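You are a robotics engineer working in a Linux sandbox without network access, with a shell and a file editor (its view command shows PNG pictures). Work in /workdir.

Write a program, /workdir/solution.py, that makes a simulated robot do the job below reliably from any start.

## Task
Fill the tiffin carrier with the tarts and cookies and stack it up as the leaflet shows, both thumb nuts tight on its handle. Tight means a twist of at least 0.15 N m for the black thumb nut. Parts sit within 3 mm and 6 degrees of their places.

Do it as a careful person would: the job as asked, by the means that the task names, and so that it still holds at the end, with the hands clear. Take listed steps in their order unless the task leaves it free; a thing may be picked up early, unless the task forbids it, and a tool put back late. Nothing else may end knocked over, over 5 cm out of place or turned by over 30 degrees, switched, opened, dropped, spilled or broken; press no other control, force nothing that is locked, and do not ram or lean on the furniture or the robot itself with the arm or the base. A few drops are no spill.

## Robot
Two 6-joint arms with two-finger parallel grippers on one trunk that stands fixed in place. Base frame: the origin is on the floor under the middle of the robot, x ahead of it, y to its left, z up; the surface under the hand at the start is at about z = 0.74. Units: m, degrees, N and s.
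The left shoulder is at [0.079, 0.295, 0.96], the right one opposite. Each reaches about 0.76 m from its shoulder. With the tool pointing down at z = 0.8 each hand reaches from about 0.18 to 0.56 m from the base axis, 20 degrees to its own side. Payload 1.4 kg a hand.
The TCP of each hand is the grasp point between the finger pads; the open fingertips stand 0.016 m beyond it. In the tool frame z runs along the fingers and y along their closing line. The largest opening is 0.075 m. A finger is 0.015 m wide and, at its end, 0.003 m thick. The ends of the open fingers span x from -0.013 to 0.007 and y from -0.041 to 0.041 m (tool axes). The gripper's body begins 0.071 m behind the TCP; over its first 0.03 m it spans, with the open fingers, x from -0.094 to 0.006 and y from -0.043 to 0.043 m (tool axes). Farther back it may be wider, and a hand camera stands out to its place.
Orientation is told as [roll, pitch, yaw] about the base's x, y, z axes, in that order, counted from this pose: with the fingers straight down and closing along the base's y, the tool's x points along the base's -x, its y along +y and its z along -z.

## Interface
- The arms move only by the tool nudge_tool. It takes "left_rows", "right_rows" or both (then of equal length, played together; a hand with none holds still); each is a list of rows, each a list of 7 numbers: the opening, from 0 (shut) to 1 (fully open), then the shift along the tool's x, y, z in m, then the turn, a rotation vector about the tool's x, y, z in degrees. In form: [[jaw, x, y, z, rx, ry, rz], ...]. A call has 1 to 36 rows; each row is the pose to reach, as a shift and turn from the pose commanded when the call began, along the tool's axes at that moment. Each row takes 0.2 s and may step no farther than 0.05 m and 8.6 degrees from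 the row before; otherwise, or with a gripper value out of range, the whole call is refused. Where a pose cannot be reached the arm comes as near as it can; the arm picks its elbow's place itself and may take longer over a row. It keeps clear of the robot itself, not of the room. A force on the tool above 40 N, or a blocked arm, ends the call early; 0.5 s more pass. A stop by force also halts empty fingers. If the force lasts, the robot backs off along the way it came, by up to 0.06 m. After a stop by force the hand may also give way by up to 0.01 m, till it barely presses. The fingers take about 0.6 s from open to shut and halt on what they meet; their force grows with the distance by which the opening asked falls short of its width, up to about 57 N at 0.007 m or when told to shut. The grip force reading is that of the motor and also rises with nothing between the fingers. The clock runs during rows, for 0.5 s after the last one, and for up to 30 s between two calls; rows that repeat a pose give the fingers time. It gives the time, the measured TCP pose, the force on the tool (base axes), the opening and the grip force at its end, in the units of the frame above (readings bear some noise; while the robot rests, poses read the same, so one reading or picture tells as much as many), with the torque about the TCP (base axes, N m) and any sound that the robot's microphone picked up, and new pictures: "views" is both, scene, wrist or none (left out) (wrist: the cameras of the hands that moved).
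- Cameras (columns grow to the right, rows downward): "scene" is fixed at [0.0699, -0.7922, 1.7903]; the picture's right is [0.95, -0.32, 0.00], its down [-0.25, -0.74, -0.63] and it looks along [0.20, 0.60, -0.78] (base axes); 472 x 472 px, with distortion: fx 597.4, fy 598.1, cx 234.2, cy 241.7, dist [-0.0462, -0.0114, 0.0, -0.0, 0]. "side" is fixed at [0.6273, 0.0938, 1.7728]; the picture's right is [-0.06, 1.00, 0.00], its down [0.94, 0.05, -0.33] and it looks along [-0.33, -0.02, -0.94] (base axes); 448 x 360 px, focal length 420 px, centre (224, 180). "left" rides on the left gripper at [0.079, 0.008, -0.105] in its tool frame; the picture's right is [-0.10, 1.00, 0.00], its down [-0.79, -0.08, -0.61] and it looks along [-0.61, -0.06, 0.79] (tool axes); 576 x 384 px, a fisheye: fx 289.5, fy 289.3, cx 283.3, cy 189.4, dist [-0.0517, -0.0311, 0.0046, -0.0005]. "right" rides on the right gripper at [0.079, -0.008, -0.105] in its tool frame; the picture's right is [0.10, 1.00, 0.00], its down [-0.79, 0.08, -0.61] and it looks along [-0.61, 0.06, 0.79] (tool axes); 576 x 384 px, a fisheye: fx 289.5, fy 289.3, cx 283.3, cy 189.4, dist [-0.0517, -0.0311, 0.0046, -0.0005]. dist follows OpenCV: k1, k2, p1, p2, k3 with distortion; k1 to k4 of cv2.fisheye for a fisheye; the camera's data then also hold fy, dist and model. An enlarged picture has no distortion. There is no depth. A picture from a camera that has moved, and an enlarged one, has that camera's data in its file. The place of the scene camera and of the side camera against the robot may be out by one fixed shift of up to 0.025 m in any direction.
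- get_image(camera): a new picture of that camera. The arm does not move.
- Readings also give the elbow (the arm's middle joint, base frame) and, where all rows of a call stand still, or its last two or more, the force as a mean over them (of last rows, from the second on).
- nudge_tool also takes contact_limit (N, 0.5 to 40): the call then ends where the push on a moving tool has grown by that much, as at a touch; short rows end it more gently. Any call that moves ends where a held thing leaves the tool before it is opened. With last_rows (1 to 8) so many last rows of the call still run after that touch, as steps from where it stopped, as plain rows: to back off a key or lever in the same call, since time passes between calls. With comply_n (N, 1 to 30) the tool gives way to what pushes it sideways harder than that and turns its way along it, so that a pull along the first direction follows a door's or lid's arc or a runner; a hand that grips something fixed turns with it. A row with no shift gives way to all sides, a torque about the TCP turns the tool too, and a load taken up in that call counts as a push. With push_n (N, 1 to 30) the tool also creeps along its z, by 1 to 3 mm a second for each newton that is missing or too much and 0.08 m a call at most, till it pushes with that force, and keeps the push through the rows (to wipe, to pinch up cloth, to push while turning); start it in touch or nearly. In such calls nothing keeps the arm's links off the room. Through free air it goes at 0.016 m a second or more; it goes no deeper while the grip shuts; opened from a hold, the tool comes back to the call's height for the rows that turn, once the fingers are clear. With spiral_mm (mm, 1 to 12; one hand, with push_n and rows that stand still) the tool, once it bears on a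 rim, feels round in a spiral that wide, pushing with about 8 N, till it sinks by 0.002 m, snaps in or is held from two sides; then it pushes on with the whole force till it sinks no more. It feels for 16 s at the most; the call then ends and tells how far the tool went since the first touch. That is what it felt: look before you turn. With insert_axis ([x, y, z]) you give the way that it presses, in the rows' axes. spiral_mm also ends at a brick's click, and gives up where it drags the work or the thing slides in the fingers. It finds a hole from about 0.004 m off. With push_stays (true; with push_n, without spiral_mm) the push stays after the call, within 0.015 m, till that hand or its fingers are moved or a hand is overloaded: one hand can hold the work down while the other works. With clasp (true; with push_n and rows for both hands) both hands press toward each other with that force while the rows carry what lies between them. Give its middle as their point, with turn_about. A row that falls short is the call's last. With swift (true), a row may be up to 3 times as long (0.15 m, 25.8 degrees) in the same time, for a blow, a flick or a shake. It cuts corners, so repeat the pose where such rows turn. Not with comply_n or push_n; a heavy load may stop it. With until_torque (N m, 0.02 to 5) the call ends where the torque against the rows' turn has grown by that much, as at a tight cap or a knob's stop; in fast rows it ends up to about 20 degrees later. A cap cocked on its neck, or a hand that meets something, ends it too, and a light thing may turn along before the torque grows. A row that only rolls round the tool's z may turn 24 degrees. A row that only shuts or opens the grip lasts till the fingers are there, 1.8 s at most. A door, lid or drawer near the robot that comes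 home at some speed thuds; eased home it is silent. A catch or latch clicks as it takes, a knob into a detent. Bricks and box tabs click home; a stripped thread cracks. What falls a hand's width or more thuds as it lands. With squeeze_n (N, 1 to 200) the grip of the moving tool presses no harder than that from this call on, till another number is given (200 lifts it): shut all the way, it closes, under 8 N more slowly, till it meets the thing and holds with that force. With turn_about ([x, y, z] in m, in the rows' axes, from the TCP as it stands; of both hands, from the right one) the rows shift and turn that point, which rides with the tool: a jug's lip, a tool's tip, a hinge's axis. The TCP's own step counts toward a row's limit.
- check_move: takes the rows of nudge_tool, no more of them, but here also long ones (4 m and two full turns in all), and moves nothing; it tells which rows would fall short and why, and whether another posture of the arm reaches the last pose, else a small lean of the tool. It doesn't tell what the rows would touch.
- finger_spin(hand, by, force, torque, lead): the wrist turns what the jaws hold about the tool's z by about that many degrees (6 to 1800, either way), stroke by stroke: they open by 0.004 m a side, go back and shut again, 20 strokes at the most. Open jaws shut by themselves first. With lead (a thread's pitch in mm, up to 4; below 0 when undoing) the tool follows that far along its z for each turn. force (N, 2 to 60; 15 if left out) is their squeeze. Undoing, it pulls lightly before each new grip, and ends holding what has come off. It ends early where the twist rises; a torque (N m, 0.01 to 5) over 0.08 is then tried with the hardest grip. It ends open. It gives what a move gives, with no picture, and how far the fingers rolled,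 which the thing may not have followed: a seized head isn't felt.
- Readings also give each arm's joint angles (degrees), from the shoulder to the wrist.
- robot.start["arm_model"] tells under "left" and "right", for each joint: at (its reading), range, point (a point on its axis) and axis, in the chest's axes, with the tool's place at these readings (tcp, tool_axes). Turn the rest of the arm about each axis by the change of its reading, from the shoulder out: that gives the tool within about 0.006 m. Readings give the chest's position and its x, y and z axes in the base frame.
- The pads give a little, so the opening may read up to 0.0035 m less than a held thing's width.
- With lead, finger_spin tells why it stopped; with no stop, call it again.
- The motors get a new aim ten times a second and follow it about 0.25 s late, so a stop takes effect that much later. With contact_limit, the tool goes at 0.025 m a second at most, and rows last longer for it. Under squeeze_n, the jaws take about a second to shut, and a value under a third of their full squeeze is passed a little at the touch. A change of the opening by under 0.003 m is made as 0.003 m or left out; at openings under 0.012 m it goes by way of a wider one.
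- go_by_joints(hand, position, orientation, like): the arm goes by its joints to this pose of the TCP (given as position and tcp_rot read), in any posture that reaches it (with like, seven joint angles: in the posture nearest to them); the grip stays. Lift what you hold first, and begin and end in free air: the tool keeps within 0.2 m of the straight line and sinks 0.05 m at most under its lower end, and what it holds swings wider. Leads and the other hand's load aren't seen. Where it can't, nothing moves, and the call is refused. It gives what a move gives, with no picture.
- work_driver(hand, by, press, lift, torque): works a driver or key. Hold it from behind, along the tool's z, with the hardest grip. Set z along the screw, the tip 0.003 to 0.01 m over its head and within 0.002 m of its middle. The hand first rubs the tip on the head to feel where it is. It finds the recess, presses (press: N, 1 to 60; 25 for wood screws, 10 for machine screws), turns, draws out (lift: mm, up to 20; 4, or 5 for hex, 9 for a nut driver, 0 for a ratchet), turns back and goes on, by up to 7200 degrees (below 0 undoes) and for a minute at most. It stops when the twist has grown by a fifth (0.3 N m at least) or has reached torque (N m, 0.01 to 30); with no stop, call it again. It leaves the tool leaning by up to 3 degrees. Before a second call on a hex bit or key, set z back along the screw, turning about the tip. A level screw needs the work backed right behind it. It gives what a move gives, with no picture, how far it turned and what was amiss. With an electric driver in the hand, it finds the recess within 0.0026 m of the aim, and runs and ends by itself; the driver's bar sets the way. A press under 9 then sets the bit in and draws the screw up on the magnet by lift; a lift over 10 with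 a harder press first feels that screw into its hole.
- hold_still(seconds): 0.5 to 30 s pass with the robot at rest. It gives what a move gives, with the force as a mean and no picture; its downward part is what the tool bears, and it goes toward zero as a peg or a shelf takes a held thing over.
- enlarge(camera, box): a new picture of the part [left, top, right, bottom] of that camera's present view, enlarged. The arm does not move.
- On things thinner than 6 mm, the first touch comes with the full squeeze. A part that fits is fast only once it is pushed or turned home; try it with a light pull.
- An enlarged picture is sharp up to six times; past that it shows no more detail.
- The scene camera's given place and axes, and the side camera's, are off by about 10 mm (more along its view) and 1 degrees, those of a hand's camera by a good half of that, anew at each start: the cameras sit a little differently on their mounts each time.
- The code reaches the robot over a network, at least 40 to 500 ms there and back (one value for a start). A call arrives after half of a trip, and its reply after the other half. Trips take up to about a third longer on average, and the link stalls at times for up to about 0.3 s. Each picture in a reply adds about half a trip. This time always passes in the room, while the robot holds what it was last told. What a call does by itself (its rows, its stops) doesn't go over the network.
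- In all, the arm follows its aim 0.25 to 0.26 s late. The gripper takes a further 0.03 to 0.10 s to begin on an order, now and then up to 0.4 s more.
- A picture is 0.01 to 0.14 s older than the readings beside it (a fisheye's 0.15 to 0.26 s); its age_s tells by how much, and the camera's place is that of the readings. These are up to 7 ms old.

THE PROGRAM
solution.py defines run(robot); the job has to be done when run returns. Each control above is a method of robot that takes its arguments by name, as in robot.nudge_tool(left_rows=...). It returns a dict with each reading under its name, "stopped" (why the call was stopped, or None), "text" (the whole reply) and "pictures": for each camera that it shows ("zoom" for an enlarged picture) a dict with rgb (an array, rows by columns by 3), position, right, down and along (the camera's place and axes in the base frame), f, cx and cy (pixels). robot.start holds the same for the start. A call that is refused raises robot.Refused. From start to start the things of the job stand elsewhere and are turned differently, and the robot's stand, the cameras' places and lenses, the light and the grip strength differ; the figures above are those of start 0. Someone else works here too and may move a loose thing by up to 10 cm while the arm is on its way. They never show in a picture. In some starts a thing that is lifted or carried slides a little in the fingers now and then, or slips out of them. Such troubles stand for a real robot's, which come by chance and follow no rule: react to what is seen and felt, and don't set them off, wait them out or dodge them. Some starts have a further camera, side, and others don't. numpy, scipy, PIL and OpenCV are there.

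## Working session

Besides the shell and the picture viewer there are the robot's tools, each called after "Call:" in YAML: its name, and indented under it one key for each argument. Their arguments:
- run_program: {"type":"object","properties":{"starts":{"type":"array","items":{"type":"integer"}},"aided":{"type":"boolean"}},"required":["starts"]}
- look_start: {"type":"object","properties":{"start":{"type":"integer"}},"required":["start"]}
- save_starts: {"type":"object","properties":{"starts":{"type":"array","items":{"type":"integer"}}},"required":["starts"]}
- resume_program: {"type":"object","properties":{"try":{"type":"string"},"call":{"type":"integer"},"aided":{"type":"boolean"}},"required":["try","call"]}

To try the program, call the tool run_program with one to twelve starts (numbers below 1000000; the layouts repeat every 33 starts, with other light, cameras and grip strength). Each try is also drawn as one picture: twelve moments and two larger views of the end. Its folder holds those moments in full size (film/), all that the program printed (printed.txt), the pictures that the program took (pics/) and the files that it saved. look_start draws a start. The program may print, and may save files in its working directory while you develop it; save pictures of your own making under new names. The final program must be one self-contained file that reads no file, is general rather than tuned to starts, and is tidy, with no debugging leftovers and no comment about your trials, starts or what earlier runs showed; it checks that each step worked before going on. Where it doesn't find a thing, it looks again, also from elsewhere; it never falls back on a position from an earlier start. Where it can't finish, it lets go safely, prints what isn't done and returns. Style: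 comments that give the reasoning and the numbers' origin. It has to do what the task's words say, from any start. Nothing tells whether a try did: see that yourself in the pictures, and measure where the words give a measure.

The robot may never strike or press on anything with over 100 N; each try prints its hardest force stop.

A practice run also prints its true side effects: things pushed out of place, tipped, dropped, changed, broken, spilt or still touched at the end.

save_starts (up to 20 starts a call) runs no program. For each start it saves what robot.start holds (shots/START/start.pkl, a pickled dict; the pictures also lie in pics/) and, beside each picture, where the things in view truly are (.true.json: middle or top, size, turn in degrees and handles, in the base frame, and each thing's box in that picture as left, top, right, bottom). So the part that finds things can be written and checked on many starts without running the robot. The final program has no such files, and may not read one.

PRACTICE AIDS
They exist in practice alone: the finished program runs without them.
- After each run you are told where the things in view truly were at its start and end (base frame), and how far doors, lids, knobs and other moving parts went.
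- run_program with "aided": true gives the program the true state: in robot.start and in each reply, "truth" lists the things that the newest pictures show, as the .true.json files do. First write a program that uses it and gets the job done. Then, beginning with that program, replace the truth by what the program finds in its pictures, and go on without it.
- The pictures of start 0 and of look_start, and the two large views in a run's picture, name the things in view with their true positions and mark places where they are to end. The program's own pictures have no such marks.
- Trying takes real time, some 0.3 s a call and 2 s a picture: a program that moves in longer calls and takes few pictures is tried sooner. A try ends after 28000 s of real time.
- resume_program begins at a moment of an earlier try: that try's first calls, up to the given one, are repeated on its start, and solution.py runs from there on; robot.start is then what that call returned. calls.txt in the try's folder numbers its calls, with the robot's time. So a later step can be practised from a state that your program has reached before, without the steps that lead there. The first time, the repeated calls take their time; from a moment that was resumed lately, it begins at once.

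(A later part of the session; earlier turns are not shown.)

```bash
cd /workdir; cat src/a_geom.py src/b_shapes.py
```

```text
import math
from functools import partial

import cv2
import numpy as np
from scipy.spatial import ConvexHull
from scipy.spatial.transform import Rotation

# ---------------------------------------------------------------------------------------------
# Poses. A pose is a 4 x 4 matrix; lengths are in metres and angles in degrees.
# ---------------------------------------------------------------------------------------------
MM = 1e-3
UP = np.array([0.0, 0.0, 1.0])
TABLE = 0.74  # height of the table, as the task gives it
BEAM_FACE, BEAM_LEVELS = 0.162, (0.8, 0.847)  # the beam that carries the arms, as its own cameras show it
TOOL_DOWN = np.diag([-1.0, 1.0, -1.0, 1.0])  # the tool at roll = pitch = yaw = 0


class Failed(Exception):
    """A step could not be done."""


class Lost(Failed):
    """A part is not where it was believed to be."""


def turn(x=0.0, y=0.0, z=0.0):
    """The pose that turns by this rotation vector."""
    T = np.eye(4)
    T[:3, :3] = cv2.Rodrigues(np.radians([x, y, z]))[0]
    return T


def shift(x=0.0, y=0.0, z=0.0):
    T = np.eye(4)
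    T[:3, 3] = x, y, z
    return T


def inv(T):
    return np.linalg.inv(T)


def apply(T, points):
    return np.asarray(points) @ T[:3, :3].T + T[:3, 3]


def pos(T):
    return T[:3, 3].copy()


def norm(v):
    return np.linalg.norm(v, axis=-1)


def dot(a, b):
    return (a * b).sum(-1)


def unit(v):
    return v / (np.linalg.norm(v, axis=-1, keepdims=True) + 1e-12)


def wrap(angle, period=360.0):
    return (angle + period / 2) % period - period / 2


def heading(v):
    return math.degrees(math.atan2(v[1], v[0]))


def lean(T):
    """How far a pose's z axis is from straight up."""
    return math.degrees(math.acos(np.clip(T[2, 2], -1, 1)))


def nudged(T, d):
    """T shifted by d[:3] and turned about its own origin by d[3:], both along the outer axes."""
    out = turn(*d[3:]) @ T
    out[:3, 3] = T[:3, 3] + d[:3]
    return out


def gap(T0, T1):
    """The six numbers d for which nudged(T0, d) is T1."""
    rotation = Rotation.from_matrix(T1[:3, :3] @ T0[:3, :3].T)
    return np.r_[pos(T1) - pos(T0), rotation.as_rotvec(degrees=True)]


def raised(T, height):
    return shift(z=height) @ T


def lifted(T, height):
    """Tool poses (one or many) raised by height; by the robot's beam they come forward, too, out from under it."""
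    T = raised(T, height)
    T[..., 0, 3] += np.clip(BEAM_FACE + 0.033 - T[..., 0, 3], 0, 0.6 * height)
    return T


def flat(point, yaw=0.0):
    return shift(*point) @ turn(z=yaw)


def levelled(T):
    """T set upright, with its place and its yaw kept."""
    return flat(pos(T), heading(T[:3, 0]))


def tool(point, yaw, tilt=0.0, roll=0.0):
    """A tool pose; tilt swings the fingers from straight down toward the direction yaw."""
    return flat(point, yaw) @ turn(y=-tilt) @ turn(x=roll) @ TOOL_DOWN


def grid(*axes):
    return np.stack(np.meshgrid(*axes, indexing="ij"), -1).reshape(-1, len(axes))


def span(half, step):
    """Evenly spaced values from -half to half, zero among them."""
    n = int(round(half / step))
    return np.arange(-n, n + 1) * step


# ---------------------------------------------------------------------------------------------
# Shapes. All sizes were measured in enlarged pictures of the parts and are written in mm.
# A part's origin is the middle of its underside; its x axis runs through its two eyes.
# ---------------------------------------------------------------------------------------------
class Round:
    """A turned solid with the outline [(radius, z), ...]; bore makes it a tube."""

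    def __init__(self, outline, bore=0.0, marks=(), rims=True):
        self.r, self.z = np.array(outline, float).T * MM
        self.bore = bore * MM
        self.circles = list(marks) + (list(outline) if rims else [])
        if bore:
            self.circles.append((bore, outline[-1][1]))

    def edges(self, eye):
        found = []
        for r, z in self.circles:
            a = np.linspace(0, 2 * np.pi, max(16, int(r * 4)), endpoint=False)
            c, s = np.cos(a), np.sin(a)
            found.append((np.c_[r * c, r * s, z + 0 * a] * MM, np.c_[-s, c, 0 * a]))
        for r0, r1, z0, z1 in zip(self.r, self.r[1:], self.z, self.z[1:]):
            # A cone's outline is the pair of lines whose tangent planes hold the eye.
            cosine = (r0 + (r1 - r0) * (eye[2] - z0) / (z1 - z0)) / math.hypot(*eye[:2])
            if abs(cosine) < 1 and z1 - z0 > 2 * MM:
                for a in math.atan2(eye[1], eye[0]) + np.array([-1, 1]) * math.acos(cosine):
                    c, s = math.cos(a), math.sin(a)
                    found.append(line([r0 * c, r0 * s, z0], [r1 * c, r1 * s, z1]))
        return found

    def holds(self, points, skin):
        r, z = np.hypot(points[..., 0], points[..., 1]), points[..., 2]
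        inside = (z > self.z[0] + skin) & (z < self.z[-1] - skin) & (r < np.interp(z, self.z, self.r) - skin)
        return inside & (r > self.bore + skin) if self.bore else inside

    def balls(self):
        """Rows of x, y, z, radius: small balls that fill the solid's surface."""
        ball = min(1.5 * MM if self.bore else 3 * MM, self.r.min(), (self.z[-1] - self.z[0]) / 2)
        rows = []
        for z in np.linspace(self.z[0] + ball, self.z[-1] - ball, 2 + int((self.z[-1] - self.z[0]) / (5 * MM))):
            r = np.interp(z, self.z, self.r) - ball
            lid = not self.bore and z > self.z[-1] - ball * 1.01
            for radius in np.arange(r, -1e-9, -7 * MM) if lid else [r]:
                a = np.linspace(0, 2 * np.pi, 1 + int(radius * 1.4 / MM), endpoint=False)
                rows.append(np.c_[radius * np.cos(a), radius * np.sin(a), z + 0 * a])
        centres = np.concatenate(rows)
        return np.c_[centres, np.full(len(centres), ball)]


class Block:
    def __init__(self, x, y, z, drawn=(0, 1, 2)):
        self.low, self.high = np.sort(np.array([x, y, z], float) * MM).T
        self.drawn = drawn  # the axes along which its edges show

    def edges(self, eye):
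        found = []
        for axis in self.drawn:
            for corner in grid(*[[self.low[k]] if k == axis else [self.low[k], self.high[k]] for k in range(3)]):
                found.append(line(corner, np.where(np.arange(3) == axis, self.high, corner)))
        return found

    def holds(self, points, skin):
        return ((points > self.low + skin) & (points < self.high - skin)).all(-1)

    def balls(self):
        ball = min(3 * MM, (self.high - self.low).min() / 2)
        centres = grid(*[np.linspace(a + ball, b - ball, 1 + math.ceil((b - a - 2 * ball) / (5 * MM) - 1e-6))
                         for a, b in zip(self.low, self.high)])
        return np.c_[centres, np.full(len(centres), ball)]


class Placed:
    """A solid set at the pose T."""

    def __init__(self, solid, T):
        self.solid, self.T, self.back = solid, T, inv(T)

    def edges(self, eye):
        return [(apply(self.T, X), along @ self.T[:3, :3].T) for X, along in self.solid.edges(apply(self.back, eye))]

    def holds(self, points, skin):
        return self.solid.holds(apply(self.back, points), skin)

    def balls(self):
        return moved_balls(self.T, self.solid.balls())


def moved_balls(T, balls):
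    return np.c_[apply(T, balls[:, :3]), balls[:, 3]]


def line(a, b):
    """Points about 1.5 mm apart between a and b, and the direction at each."""
    a, b = np.array(a, float), np.array(b, float)
    n = max(1, round(norm(b - a) / (1.5 * MM)))
    return a + ((np.arange(n) + 0.5) / n)[:, None] * (b - a), np.tile(unit(b - a), (n, 1))


class Shape:
    def __init__(self, *solids):
        self.solids = solids
        balls = [s.balls() for s in solids]
        self.bounds = [((b[:, 2] - b[:, 3]).min(), (b[:, 2] + b[:, 3]).max()) for b in balls]
        self.balls = np.concatenate(balls)
        self.low = (self.balls[:, :3] - self.balls[:, 3:]).min(0)
        self.high = (self.balls[:, :3] + self.balls[:, 3:]).max(0)
        self.middle = (self.low + self.high) / 2
        self.radius = (norm(self.balls[:, :3] - self.middle) + self.balls[:, 3]).max()

    def edges(self, eye):
        found = [e for s in self.solids for e in s.edges(eye)]
        return np.concatenate([e[0] for e in found]), np.concatenate([e[1] for e in found])

    def hides(self, points, eye):
        """Which of the points the shape hides from the eye (all in the shape's frame)."""
        way = unit(eye - points)
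        with np.errstate(divide="ignore", invalid="ignore"):
            t = (np.stack([self.low, self.high])[:, None] - points) / way
        first, last = np.maximum(t.min(0).max(1), 0.0), t.max(0).min(1)
        hidden = np.zeros(len(points), bool)
        near = np.flatnonzero(last > first)
        if len(near):
            # Short steps where the ray sets out, so that an edge is hidden by its own solid.
            steps = np.r_[0.7, 1.4, np.arange(2.5, (last - first)[near].max() / MM + 1, 1.6)] * MM
            P = points[near, None] + (first[near, None] + steps)[..., None] * way[near, None]
            for solid, (low, high) in zip(self.solids, self.bounds):
                ray, step = np.nonzero((P[..., 2] > low) & (P[..., 2] < high) & ~hidden[near, None])
                hidden[near[ray[solid.holds(P[ray, step], 0.12 * MM)]]] = True
        return hidden


ROD_X, ROD_TOP = 66 * MM, 126 * MM
BASE_HEIGHT, TIER_HEIGHT, TIER_FLOOR = 8 * MM, 30 * MM, 4 * MM
BOARD_HEIGHT = 8 * MM
SIDES = (-1, 1)


def at_rods(solid):
    return [Placed(solid, shift(ROD_X * s)) for s in SIDES]


def eyes(z0, z1):
    return at_rods(Round([(9, z0), (9, z1)], bore=3.6))


SHAPES = {
    "base": Shape(Round([(56, 0), (56, 8)]),
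                  *[Block((55 * s, 75 * s), (-10, 10), (0, 7), drawn=(0, 1)) for s in SIDES],
                  *at_rods(Round([(3, 7), (3, 124.6), (2, 126)], marks=[(3, 111.5)]))),
    "tier": Shape(Round([(56, 0), (56, 29.8)], bore=53, marks=[(56, 27), (53, 4)]),
                  Round([(54, 0), (54, 4)], rims=False),
                  Block((-53, 53), (-1.5, 1.5), (3, 13), drawn=(0,)),
                  Block((-1.5, 1.5), (-53, 53), (3, 13), drawn=(1,)), *eyes(21, 28.5)),
    "lid": Shape(Round([(56, 0), (56, 4)]), Round([(4, 3), (4, 15)], rims=False),
                 Round([(9.8, 14.4), (9.8, 24.5), (7, 28)]), *eyes(0, 7.5)),
    "handle": Shape(*[Block((26.5 * s, 58 * s), (-6.8, 6.8), (0, 3), drawn=(0,)) for s in SIDES],
                    *[Block((26.5 * s, 28.8 * s), (-6.8, 6.8), (0, 55.5), drawn=(1, 2)) for s in SIDES],
                    Placed(Round([(7.5, -26), (9, -10), (9, 10), (7.5, 26)], rims=False), shift(z=49.5 * MM) @ turn(y=90)),
                    *eyes(0, 5.5)),
    "nut": Shape(Round([(8, 0), (8, 6.5)]), Round([(11.85, 6), (11.85, 17)], bore=3.2)),
    "pastry": Shape(Round([(13, 0), (14.9, 13.6), (13.1, 18.1), (8.4, 20.1)])),
    # The label printer is no part of the job, but it stands among the pastries. Its label sticks out in front.
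    "printer": Shape(Block((-54, 54), (-60, 60), (0, 72)), Block((-88, -54), (-33, 33), (68, 72), drawn=())),
}

# The outline of one finger as its camera sees it: x, distance from the pad's face, z (tool axes).
FINGER_CORNERS = np.array([[5.7, 0, 13.5], [-4.7, 0, 13.2], [-17.8, 0.1, -1.3], [-48, 2.2, -34.5],
                           [5.8, 2.7, 14.3], [5.8, 7.7, -12.9], [5.8, 18.9, -39.7]]) * MM
FINGER_EDGES = ((0, 1), (1, 2), (2, 3), (4, 5), (5, 6), (0, 4))
# The finger in slices: z, its front and its thickness there. Its back is at x = 6 throughout.
FINGER_SLICES = ((16.3, -6, 2.8), (-10.4, -30, 7.7), (-35, -53, 18.2), (-50, -94, 22), (-72, -95, 28))
TIP = np.array([0.0, 0.0, 16 * MM])  # the middle between the fingertips
CAMERA = np.array([0.079, 0.0, -0.105])
OPEN = 0.075
FAR = 0.02  # more room than this is as good as any


class Gripper:
    """The hand at one opening, as convex pieces in the tool frame."""
    known = {}

    @classmethod
    def at(cls, opening):
        key = round(opening / MM)
        if key not in cls.known:
            cls.known[key] = cls(key)
        return cls.known[key]

    def __init__(self, opening_mm):
        half = opening_mm / 2
        pieces = [[(x, s * (half + y), z) for z, front, thick in pair for x in (front, 6) for y in (0, thick)]
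                  for s in SIDES for pair in zip(FINGER_SLICES, FINGER_SLICES[1:])]
        pieces.append(grid((-95, 6), (-47, 47), (-105, -68)))  # the racks that drive the fingers
        ring = np.radians(np.arange(0, 360, 45))
        pieces.append([(-44 + 33 * math.cos(a), 33 * math.sin(a), z) for a in ring for z in (-100, -230)])  # motors
        self.seen = [np.array(p, float) * MM for p in pieces[:-1]]
        pieces.append(grid((-20, 80), (-14, 14), (-127, -112)))  # the camera's stick
        pieces.append([(87 + x, y, -119 + z) for x, z in ((19, 0), (0, 19), (-19, 0), (0, -19)) for y in (-22, 22)])
        self.corners = np.concatenate([np.array(p, float) * MM for p in pieces])
        faces = [np.unique(ConvexHull(np.array(p, float) * MM).equations.round(6), axis=0) for p in pieces]
        self.faces = np.concatenate(faces).astype(np.float32)
        self.middle, self.half = (self.corners.max(0) + self.corners.min(0)) / 2, np.ptp(self.corners, axis=0) / 2
        self.first_face = np.cumsum([0] + [len(f) for f in faces[:-1]])

    def clearance(self, T, balls):
        """The least distance, up to FAR, of the hand at pose T from the balls; it errs on the small side."""
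        P = (balls[:, :3] - T[:3, 3]) @ T[:3, :3]
        near = (abs(P - self.middle) < self.half + FAR + balls[:, 3:]).all(1)
        outside = P[near].astype(np.float32) @ self.faces[:, :3].T + self.faces[:, 3]
        return (np.maximum.reduceat(outside, self.first_face, axis=1).min(1) - balls[near, 3]).min(initial=FAR)

    def lowest(self, T):
        """How low the hand may come at T, allowing for its tilt being off by 1.7 degrees."""
        return (T[..., 2, :3] @ self.corners.T - 0.03 * norm(self.corners - TIP)).min(-1) + T[..., 2, 3]
```

```bash
cd /workdir; cat src/c_view.py; cat dev/plan.py; cat dev/top.py; cat dev/hook0.py
```

```text
# ---------------------------------------------------------------------------------------------
# Pictures, and fitting shapes to their edges.
# ---------------------------------------------------------------------------------------------
def reported_camera(picture):
    T = shift(*picture["position"])
    axes = np.array([picture["right"], picture["down"], picture["along"]], float).T
    T[:3, :3] = Rotation.from_matrix(axes).as_matrix()
    return T


class View:
    """A picture of a hand's camera (plain fisheye or enlarged) with the camera's pose T."""

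    def __init__(self, picture, T):
        self.rgb, self.T = np.asarray(picture["rgb"]), T
        self.f = np.array([picture["f"], picture.get("fy", picture["f"])])
        self.centre = np.array([picture["cx"], picture["cy"]]) - 0.5  # pixel middles at whole numbers
        self.dist = picture["dist"] if picture.get("model") == "fisheye" else None
        self.size = np.array(self.rgb.shape[1::-1])
        # On a log scale an edge is as strong in shade as in light.
        self.log = np.log(self.rgb.astype(np.float32) + 14)
        self.blocked = np.zeros(self.rgb.shape[:2], np.uint8)
        self.edge_maps = {}

    @property
    def eye(self):
        return self.T[:3, 3]

    def bend(self, angle):
        t, k = np.minimum(angle, 1.35) ** 2, self.dist
        return 1 + t * (k[0] + t * (k[1] + t * (k[2] + t * k[3])))

    def project(self, points):
        v = (np.asarray(points) - self.eye) @ self.T[:3, :3]
        if self.dist is None:
            return v[..., :2] / np.maximum(v[..., 2:], 1e-4) * self.f + self.centre
        out = np.hypot(v[..., :1], v[..., 1:2]) + 1e-12
        angle = np.arctan2(out, v[..., 2:])
        return v[..., :2] / out * angle * self.bend(angle) * self.f + self.centre

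    def rays(self, pixels):
        x = (np.asarray(pixels, float) - self.centre) / self.f
        if self.dist is None:
            v = unit(np.concatenate([x, np.ones_like(x[..., :1])], -1))
        else:
            angle = out = norm(x)[..., None] + 1e-12
            for _ in range(15):
                angle = out / self.bend(angle)
            v = np.concatenate([x / out * np.sin(angle), np.cos(angle)], -1)
        return v @ self.T[:3, :3].T

    def on_level(self, pixels, z):
        way = self.rays(pixels)
        return self.eye + way * (z - self.eye[2]) / np.minimum(way[..., 2:], -1e-3)

    def shows(self, points, margin=3):
        """Which points are inside the picture and not behind the hand or the robot's beam."""
        u, way = self.project(points), self.eye - points
        ok = ((u > margin) & (u < self.size - 1 - margin)).all(-1)
        ok &= way @ self.T[:3, 2] < -0.5 * norm(way)  # the lens's rim is smeared
        for z in BEAM_LEVELS:
            ok &= (self.eye[2] < z) | (points[..., 2] > z) | (way[..., 0] * (z - points[..., 2]) > way[..., 2] * (BEAM_FACE - points[..., 0]))
        u = np.where(ok[..., None], u, 0).astype(int)
        return ok & (self.blocked[u[..., 1], u[..., 0]] == 0)

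    def block(self, corners, grow=2):
        """Mark a convex thing as hiding what is behind it."""
        t = np.linspace(0, 0.5, 3)[:, None, None, None]
        P = (corners[:, None] * t + corners[None] * (1 - t)).reshape(-1, 3)
        outline = cv2.convexHull(np.clip(self.project(P), -4000, 4000).astype(np.int32))
        cv2.fillConvexPoly(self.blocked, outline, 1)
        cv2.polylines(self.blocked, [outline], True, 1, 2 * grow + 1)

    def sample(self, image, pixels):
        u = np.asarray(pixels, np.float32).reshape(len(pixels), -1, 2)
        out = cv2.remap(image, u[..., 0], u[..., 1], cv2.INTER_LINEAR, borderMode=cv2.BORDER_REPLICATE)
        return out.reshape(pixels.shape[:-1] + image.shape[2:])

    def pixel_motion(self, points):
        """How each point's pixel moves per metre along x, y and z: N x 2 x 3."""
        u = self.project(points)
        return np.stack([(self.project(points + d) - u) / 1e-5 for d in np.eye(3) * 1e-5], -1)

    def edge_map(self, blur):
        """For 8 directions across an edge, how clearly (0 to 255) each pixel lies on such an edge."""
        blur = round(max(1.0, blur) * 2) / 2
        if blur not in self.edge_maps:
            smooth = cv2.GaussianBlur(self.log, (0, 0), blur)
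            gx, gy = (cv2.Sobel(smooth, -1, *d) * (blur * 2.5 / 8) for d in ((1, 0), (0, 1)))
            xx, xy, yy = (gx * gx).sum(2), (gx * gy).sum(2), (gy * gy).sum(2)
            maps = []
            for a in np.arange(8) * np.pi / 8:
                c, s = math.cos(a), math.sin(a)
                across = np.maximum(xx * c * c + 2 * xy * c * s + yy * s * s, 0)
                along = np.maximum(xx + yy - across, 0)
                step = np.maximum(np.sqrt(across) - np.sqrt(along), 0)
                maps.append((255 * step / (step + 0.12) + 0.5).astype(np.uint8))
            self.edge_maps[blur] = np.array(maps)
        return self.edge_maps[blur]

    def find_edges(self, pixels, normals, reach):
        """From each pixel, the distance along its normal to the likeliest edge, and how clear that is."""
        step = np.maximum(reach / 10, 0.5)[:, None]
        k = np.arange(-12, 13)
        tangents = normals[:, ::-1] * [1, -1]
        line_ = pixels[:, None] + (k * step)[..., None] * normals[:, None]
        profile = np.mean([self.sample(self.log, line_ + o * tangents[:, None]) for o in (-2, -1, 0, 1, 2)], 0)
        rise = norm(profile[:, 2:] - profile[:, :-2])
        inner = rise[:, 1:-1]
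        clear = inner / (inner + 0.08) * ((inner > rise[:, :-2]) & (inner >= rise[:, 2:]))
        best = (clear * np.exp(-2 * (k[2:-2] * step / reach[:, None]) ** 2)).argmax(1)
        rows = np.arange(len(pixels))
        a, b, c = rise[rows, best], rise[rows, best + 1], rise[rows, best + 2]
        between = np.clip(0.5 * (a - c) / np.minimum(a - 2 * b + c, -1e-6), -0.5, 0.5)
        return (k[2:-2][best] + between) * step[:, 0], np.clip(clear[rows, best] * 1.5 - 0.3, 0, 1)


class Thing:
    def __init__(self, name, kind, T, shape=None):
        self.name, self.kind, self.T = name, kind, T
        self.shape = shape or SHAPES[kind]
        self.doubt = 0.0  # how unlike its name it looked from afar
        self.small = kind in ("pastry", "nut")
        self.examined = not self.small  # whether its name and its way up are known

    def at(self, T):
        return Thing(self.name, self.kind, T, self.shape)

    @property
    def middle(self):
        return apply(self.T, self.shape.middle)

    def balls(self):
        return moved_balls(self.T, self.shape.balls)

    def corners(self, grow=0.0):
        return apply(self.T, grid(*zip(self.shape.low - grow, self.shape.high + grow)))

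    def outline(self, view, others=(), spacing=3.0):
        """The edge points that the view shows, with their directions, in the thing's own frame."""
        eye = apply(inv(self.T), view.eye)
        X, along = self.shape.edges(eye)
        world = apply(self.T, X)
        keep = np.flatnonzero(view.shows(world))
        if len(keep):
            walked = np.cumsum(np.r_[0, np.minimum(norm(np.diff(view.project(world[keep]), axis=0)), spacing)])
            keep = keep[np.unique(walked // (spacing * 0.999), return_index=True)[1]]
            keep = keep[~self.shape.hides(X[keep], eye)]
        for other in others:
            keep = keep[~other.shape.hides(apply(inv(other.T), world[keep]), apply(inv(other.T), view.eye))]
        return X[keep], along[keep]

    def outlines(self, views, others=()):
        found = [(view, self.outline(view, others)) for view in views]
        return [(view, outline) for view, outline in found if len(outline[0]) >= 4]


def project_outline(view, T, outline, pivot):
    """Pixels, normals, pixels per metre, and the pixels' motion (N x 2 x 6) as the thing moves about pivot."""
    X = apply(T, outline[0])
    motion = view.pixel_motion(X)
    tangents = unit(np.einsum("nij,nj->ni", motion, outline[1] @ T[:3, :3].T))
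    normals = tangents[:, ::-1] * [-1, 1]
    turning = np.cross((X - pivot)[:, None], motion) * math.radians(1)
    scale = norm(np.einsum("nij,ni->nj", motion, normals))
    return view.project(X), normals, scale, np.concatenate([motion, turning], -1)


def edge_equations(view, T, outline, pivot, reach):
    """Weighted equations A d = b that pull an outline onto the edges within reach, and each point's support."""
    pixels, normals, scale, motion = project_outline(view, T, outline, pivot)
    reach_px = np.maximum(reach * scale, 1.5)
    offset, clear = view.find_edges(pixels, normals, reach_px)
    noise = 0.5 + 0.25 * MM * scale  # half a pixel, and a quarter mm for the shapes' sizes
    weight = np.sqrt(clear / (1 + (offset / (0.4 * reach_px)) ** 2)) / noise
    support = clear * np.exp(-0.5 * (offset / noise) ** 2)
    return np.einsum("ni,nij->nj", normals, motion) * weight[:, None], offset * weight, support


def search(T, outlines, pivot, steps, blur, keep=3):
    """Of the candidate moves (rows of six) about pivot, the few that put the outlines best on edges, with their scores."""
    total, count = np.zeros(len(steps), np.float32), 0
    for view, outline in outlines:
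        few = slice(None, None, 1 + len(outline[0]) // 260)
        pixels, normals, scale, motion = project_outline(view, T, (outline[0][few], outline[1][few]), pivot)
        maps = view.edge_map(blur * np.median(scale))
        direction = np.round(np.arctan2(normals[:, 1], normals[:, 0]) * 8 / np.pi).astype(int) % 8
        for i in range(0, len(steps), 1000):
            u = (steps[i:i + 1000] @ motion.reshape(-1, 6).T).reshape(-1, len(pixels), 2) + pixels + 0.5
            u = np.clip(u, 0, view.size - 1).astype(np.int32)
            total[i:i + 1000] += maps[direction, u[..., 1], u[..., 0]].sum(1) / 255
        count += len(pixels)
    best = []
    size = np.r_[1, 1, 1, [math.radians(0.05)] * 3]  # a degree moves a point 50 mm out by 0.9 mm
    while len(best) < keep and total.max() > 0:
        best.append((steps[total.argmax()], total.max() / count))
        total[norm((steps - best[-1][0]) * size) < 4 * blur] = 0
    return best


def moved(T, pivot, d):
    """T after the move d about the point pivot."""
    return shift(*(pivot + d[:3])) @ turn(*d[3:]) @ shift(*-pivot) @ T


def refine(T, outlines, prior, spread, middle, reaches):
    """Pull a pose onto the edges; prior and spread say where it is expected and how surely."""
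    support = np.zeros(1)
    for reach in reaches:
        pivot = apply(T, middle)
        parts = [edge_equations(view, T, outline, pivot, reach * MM) for view, outline in outlines]
        A, b, support = (np.concatenate(p) for p in zip(*parts))
        back = gap(T @ shift(*middle), prior @ shift(*middle))
        # Neighbouring points err alike, so four of them count as one.
        d = np.linalg.solve(A.T @ A / 4 + np.diag(1 / spread ** 2), A.T @ b / 4 + back / spread ** 2)
        T = moved(T, pivot, d)
    return T, float(support.mean())


def fit(thing, views, spread, others=(), steps=None, blur=0.7 * MM):
    """The thing's pose in these views and the share (0 to 1) of its outline that edges bear out.

    spread holds the expected errors of thing.T (three shifts, three turns); steps are the moves to try first.
    """
    spread, middle = np.array(spread, float), thing.shape.middle
    seen = thing.outlines(views, others)
    if sum(len(o[0]) for _, o in seen) < 16:
        return thing.T, 0.0
    starts = [np.zeros(6)] + ([] if steps is None else [d for d, _ in search(thing.T, seen, thing.middle, steps, blur)])
    tries = [refine(moved(thing.T, thing.middle, d), seen, thing.T, spread, middle, (2, 1.4, 1)) for d in starts]
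    T = max(tries, key=lambda t: t[1])[0]
    seen = thing.at(T).outlines(views, others)
    if not seen:
        return thing.T, 0.0
    return refine(T, seen, thing.T, spread, middle, (1.4, 1, 0.7, 0.7))


def steps_around(view, point, across, deep, step, yaw=0.0, yaw_step=1.5):
    """Candidate moves: fine across the line of sight, coarse along it, and turns about the vertical."""
    sight = unit(point - view.eye)
    right = unit(np.cross(sight, view.T[:3, 1]))
    g = grid(span(across, step), span(across, step), span(deep, 3 * step), span(yaw, yaw_step))
    return np.c_[g[:, :3] @ np.array([right, np.cross(sight, right), sight]), np.zeros((len(g), 2)), g[:, 3]]


# offline run of the whole plan with perfect senses: python dev/plan.py layouts...
exec(open('/workdir/dev/r0.py').read())
import os
CK = {int(p.split('start')[1].split('/')[0]): p.split('/')[-2] for p in glob.glob('/workdir/runs/03[578]_start*/ck_0030.pkl')}
CK[18] = '037_start18'
def data_of(i):
    if i in CK: return start_of(i), pics_of(CK[i])[:14]
    st, S = survey_of(i); return st, [(s, p) for s, _, p in S]
def surveyed(i):
    fn = '/tmp/J%d.pkl' % i
    if os.path.exists(fn): return pickle.load(open(fn, 'rb'))
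    st, P = data_of(i)
    J = Job(Fake(st)); J.tour = lambda sway: [(J.arms[s == 'right'], p) for s, p in P]
    J.first_survey(); del J.tour
    for a in J.arms: a.robot = None
    for k, c in list(globals().items()):
        if isinstance(c, type) and c.__module__ in ('__main__', 'builtins', 'x') and k in vars(_mod) and k != 'Fake':
            try: c.__module__ = 'sol'
            except TypeError: pass
    pickle.dump(J, open(fn, 'wb')); return J
OUT = []
def stub():
    def follow(a, path, *p, **k):
        a.angles = a.angles_for(path[-1])
        if a.margin(np.array(path)).min() < -3: OUT.append('[margin %.0f]' % a.margin(np.array(path)).min())
        if a.load: a.load.T = a.T @ a.held
        return True
    Arm.follow = follow; Arm.settle = lambda *a, **k: None; Arm.look = lambda *a, **k: None; Arm.play_poses = lambda *a, **k: True
    def grip(a, o, **k): a.opening = o; a.width = o or CUR['w']
    Arm.grip = grip
    Handler.look_at_part = Handler.refit_load = Handler.refit_standing = Handler.look_at_carrier = lambda *a, **k: True; Room.neighbours = lambda *a: []; Arm.press = lambda *a: None; Stacker.look_at_work = lambda *a: None
    def inspect(s, arm, t):
        real = [x for x in CUR['tr'] if x['name'] in NAMES and norm(t.middle[:2] - x['centre'][:2]) < .016]
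        if real: t.name, t.doubt = NAMES[real[0]['name']], 0
        elif t.name != 'nut' or t.doubt > SURE: s.loose.remove(t); OUT.append('mirage')
        t.examined = True
    Handler.inspect = inspect
    pick = Handler.pick
    def pick2(s, t, m):
        CUR['w'] = m.grasp.width; ex = t.examined; p = pos(t.T)
        r = pick(s, t, m)
        if r: OUT.append('%s%s%s:%.0f' % (t.name[:2], m.arm.side[0].upper(), 't' + yt(m.end @ m.grasp.T).split()[-1] if m.end is not None and norm(pos(m.end)[:2] - pos(s.carrier.T)[:2]) < .07 and t.name != 'base' else '>', m.cost) + ('(%.0f,%.0f %s)' % (p[0] * 1000, p[1] * 1000, yt(m.start @ m.grasp.T)) if m.cost > 24 else ''))
        return r
    Handler.pick = pick2
    def put_down(s, arm, place):
        t = arm.load; s.go(arm, raised(place, HOVER) @ inv(arm.held)); arm.follow([place @ inv(arm.held)]); s.let_go(arm); t.T, t.examined = place, True
    Handler.put_down = put_down
    def thread(s, arm, place): s.go(arm, s.aim(arm, place, ROD_TOP - place[2, 3] + BERTH)); arm.follow([s.aim(arm, place, ROD_TOP - HOLES[arm.load.kind] - place[2, 3] - 4 * MM)])
    Stacker.thread = thread
    def check(s, arm, name): s.stacked.append(name); s.carrier.shape, s.filling = stack_on(s.carrier.shape, KINDS[name], shift(z=LEVELS[name])), []
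    Stacker.check_stacked = check
    def review(s): s.go_to_see(raised(s.carrier.T, LEVELS[s.stacked[-1]] + .015)); s.filled = len(s.stacked)
    Stacker.review = review
    Fastener.look_at_nut = lambda *a: True
    def fasten(s):
        for a in s.arms: s.park(a)
        for a in s.arms: s.straddle(a, 100)
        OUT.append('stroke %s' % [STROKE_STEP * (len(best_stroke(a, s.carrier.T)) - 1) for a in s.arms]); s.tight = True
    Fastener.fasten = fasten
CUR = {}
if __name__ == '__main__':
    ids = [int(a) for a in sys.argv[1:]]; Js = [surveyed(i) for i in ids]; stub()
    for i, J in zip(ids, Js):
        OUT.clear(); t0 = time.time(); tr = CUR["tr"] = truth(i); errs = []
        for t in tr:
            n = NAMES.get(t['name']) or ('base' if 'base' in t['name'] else t['name'].split()[0]); c = [x for x in (J.carrier, *J.loose) if x.name == n]
            e = min([norm(x.middle[:2] - t['centre'][:2]) for x in c] + [9]) * 1000
            if e > 14: errs.append('%s missed' % n)
        counts = [int(sum(t.name == n and t.doubt < SURE for t in J.loose)) for n in (*PASTRIES, 'nut', 'lid', 'handle')]
        b0 = pos(J.carrier.T)
        try:
            while J.open_steps(): J.open_steps()[0][1]()
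        except Failed as e: OUT.append('FAILED %s %s' % (e, [(t.name, (pos(t.T)[:2] * 1000).round().tolist()) for t in J.loose if t.name in str(e)]))
        print(i, (b0[:2] * 1000).round(), (pos(J.carrier.T)[:2] * 1000).round() if norm(pos(J.carrier.T) - b0) > .001 else '', counts if counts != [4, 4, 4, 2, 1, 1] else '', errs or '', ' '.join(OUT), '%.0fs' % (time.time() - t0), flush=True)
exec(open('/workdir/dev/plan.py').read().split("if __name__")[0])
def top(J):
    im = np.full((*GROUND.shape[:2], 3), 90, np.uint8); im[J.bare] = 170; im[J.board] = (170, 120, 60)
    for b in J.clutter[J.clutter[:, 2] > .77]: cv2.circle(im, tuple(int(c) for c in cell_of(b[:2])[::-1]), 3, (20, 20, 20), -1)
    for t in J.things():
        if t.doubt < SURE or not t.small: im[footprint([t], 0)] = (255, 255, 255) if t is J.carrier else (255, 0, 0) if t.small else (0, 90, 255)
    for x in (.3, .4, .5, .6): im[cell_of([x, 0])[0], ::4] = 0
    im[::4, cell_of([.3, 0])[1]] = 0
    return np.ascontiguousarray(im[10:340, 20:560][::-1, ::-1])
# ---- development only ----
import pickle, time
np.set_printoptions(suppress=True, linewidth=200, precision=2)
CALLS = open('calls.log', 'w') if 'STARTS' not in globals() and 'Fake' not in globals() and 'src' not in globals() else None
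class Spy:
    def __init__(s, robot, start=None, n=0):
        s.robot = robot; s.start = start or robot.start; s.Refused = robot.Refused; s.n = n
    def __getattr__(s, name):
        if name.startswith('__') or name == 'robot': raise AttributeError(name)
        def f(**kw):
            r = getattr(s.robot, name)(**kw); s.n += 1; s.last = r
            if name == 'nudge_tool':
                for q in ('left', 'right'):
                    if q + '_rows' in kw: CALLS.write('%d %s rows %d pos %s rot %s F %s w %.1f gf %.1f %s\n' % (s.n, q, len(kw[q + '_rows']), r[q + '_position'], r[q + '_tcp_rot'], r[q + '_ft_force'], r[q + '_grip_width'] * 1000, r[q + '_grip_force'], {k: v for k, v in kw.items() if 'rows' not in k} or '')); CALLS.flush()
            odd = [l for l in r['text'].split('\n') if l and not l.startswith(('t:', 'left_', 'right_', 'chest ', 'left joints allow', 'right joints allow', 'stops so far'))]
            if odd and name not in ('enlarge', 'get_image'): print('  [%d %s] %s' % (s.n, name, ' | '.join(odd)[:400]))
            return r
        return f
SHOTS = []
def overlay(view, things, name, others=True):
    im = view.rgb.copy()
    im[view.blocked > 0] = im[view.blocked > 0] * 0.7 + np.array([0, 0, 60])
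    for k, t in enumerate(things):
        X = apply(t.T, t.outline(view, [o for o in things if o is not t and others], spacing=4)[0])
        for a in view.project(X): cv2.circle(im, tuple(np.round(a * 16).astype(int)), 13, [(0, 255, 0), (255, 0, 255), (0, 255, 255)][k % 3], -1, cv2.LINE_AA, 4)
    cv2.putText(im, name, (4, 14), 0, 0.5, (255, 0, 0), 1, cv2.LINE_AA)
    cv2.imwrite('o_%s.jpg' % name, im[..., ::-1], [1, 92])
    return im
def d6(A, B):
    d = gap(A, B); return np.r_[d[:3] * 1000, d[3:]]
def p6(T): return np.r_[pos(T) * 1000, Rotation.from_matrix(T[:3, :3]).as_euler('xyz', degrees=True)]
def state(a, tag=''):
    r = a.reply; print(tag, 'n', a.robot.n, 'T', p6(a.T @ TOOL_DOWN), 'F', r[a.side + '_ft_force'], 'Tq', r[a.side + '_ft_torque'], 'w', a.width, r[a.side + '_grip_force'])
```

```bash
cd /workdir; cat dev/ed.py; cat dev/r0.py; cp -r src /tmp/src043; ls /tmp/J*.pkl | wc -l; ls runs | sed 's/_start.*//' | uniq -c | tail -14; df -h /workdir | tail -1
```

```text
def sub(fn, a, b, n=1):
    fn='/workdir/'+fn; s=open(fn).read(); assert s.count(a)>=1, (fn,a); assert n==0 or s.count(a)==1, ('many',fn,a); open(fn,'w').write(s.replace(a,b))
def between(fn, a, b, new):
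    fn='/workdir/'+fn; s=open(fn).read(); i=s.index(a); j=s.index(b,i) if b else len(s); open(fn,'w').write(s[:i]+new+s[j:])
exec(open('/workdir/dev/s0.py').read())
def pics_of(run):
    out=[]
    for f in sorted(glob.glob('/workdir/runs/%s/pics/*.json'%run)):
        b=f.split('/')[-1]
        if b.startswith('000') or not b.endswith(('left.json','right.json')): continue
        if len(out)>=14: break
        p=json.load(open(f)); p['rgb']=cv2.imread(f[:-4]+'png')[...,::-1].copy(); out.append((b[4:-5],p))
    return out
def start_of(i): return pickle.load(open('/workdir/shots/%d/start.pkl'%i,'rb'))
33
      1 033
      1 034
      4 035
      1 036
     12 037
      8 038
     12 039
     10 040
      5 041
      5 042
     12 043
      1 044
      1 045
      1 046
/dev/vda        252G   20G   62G  24% /
```

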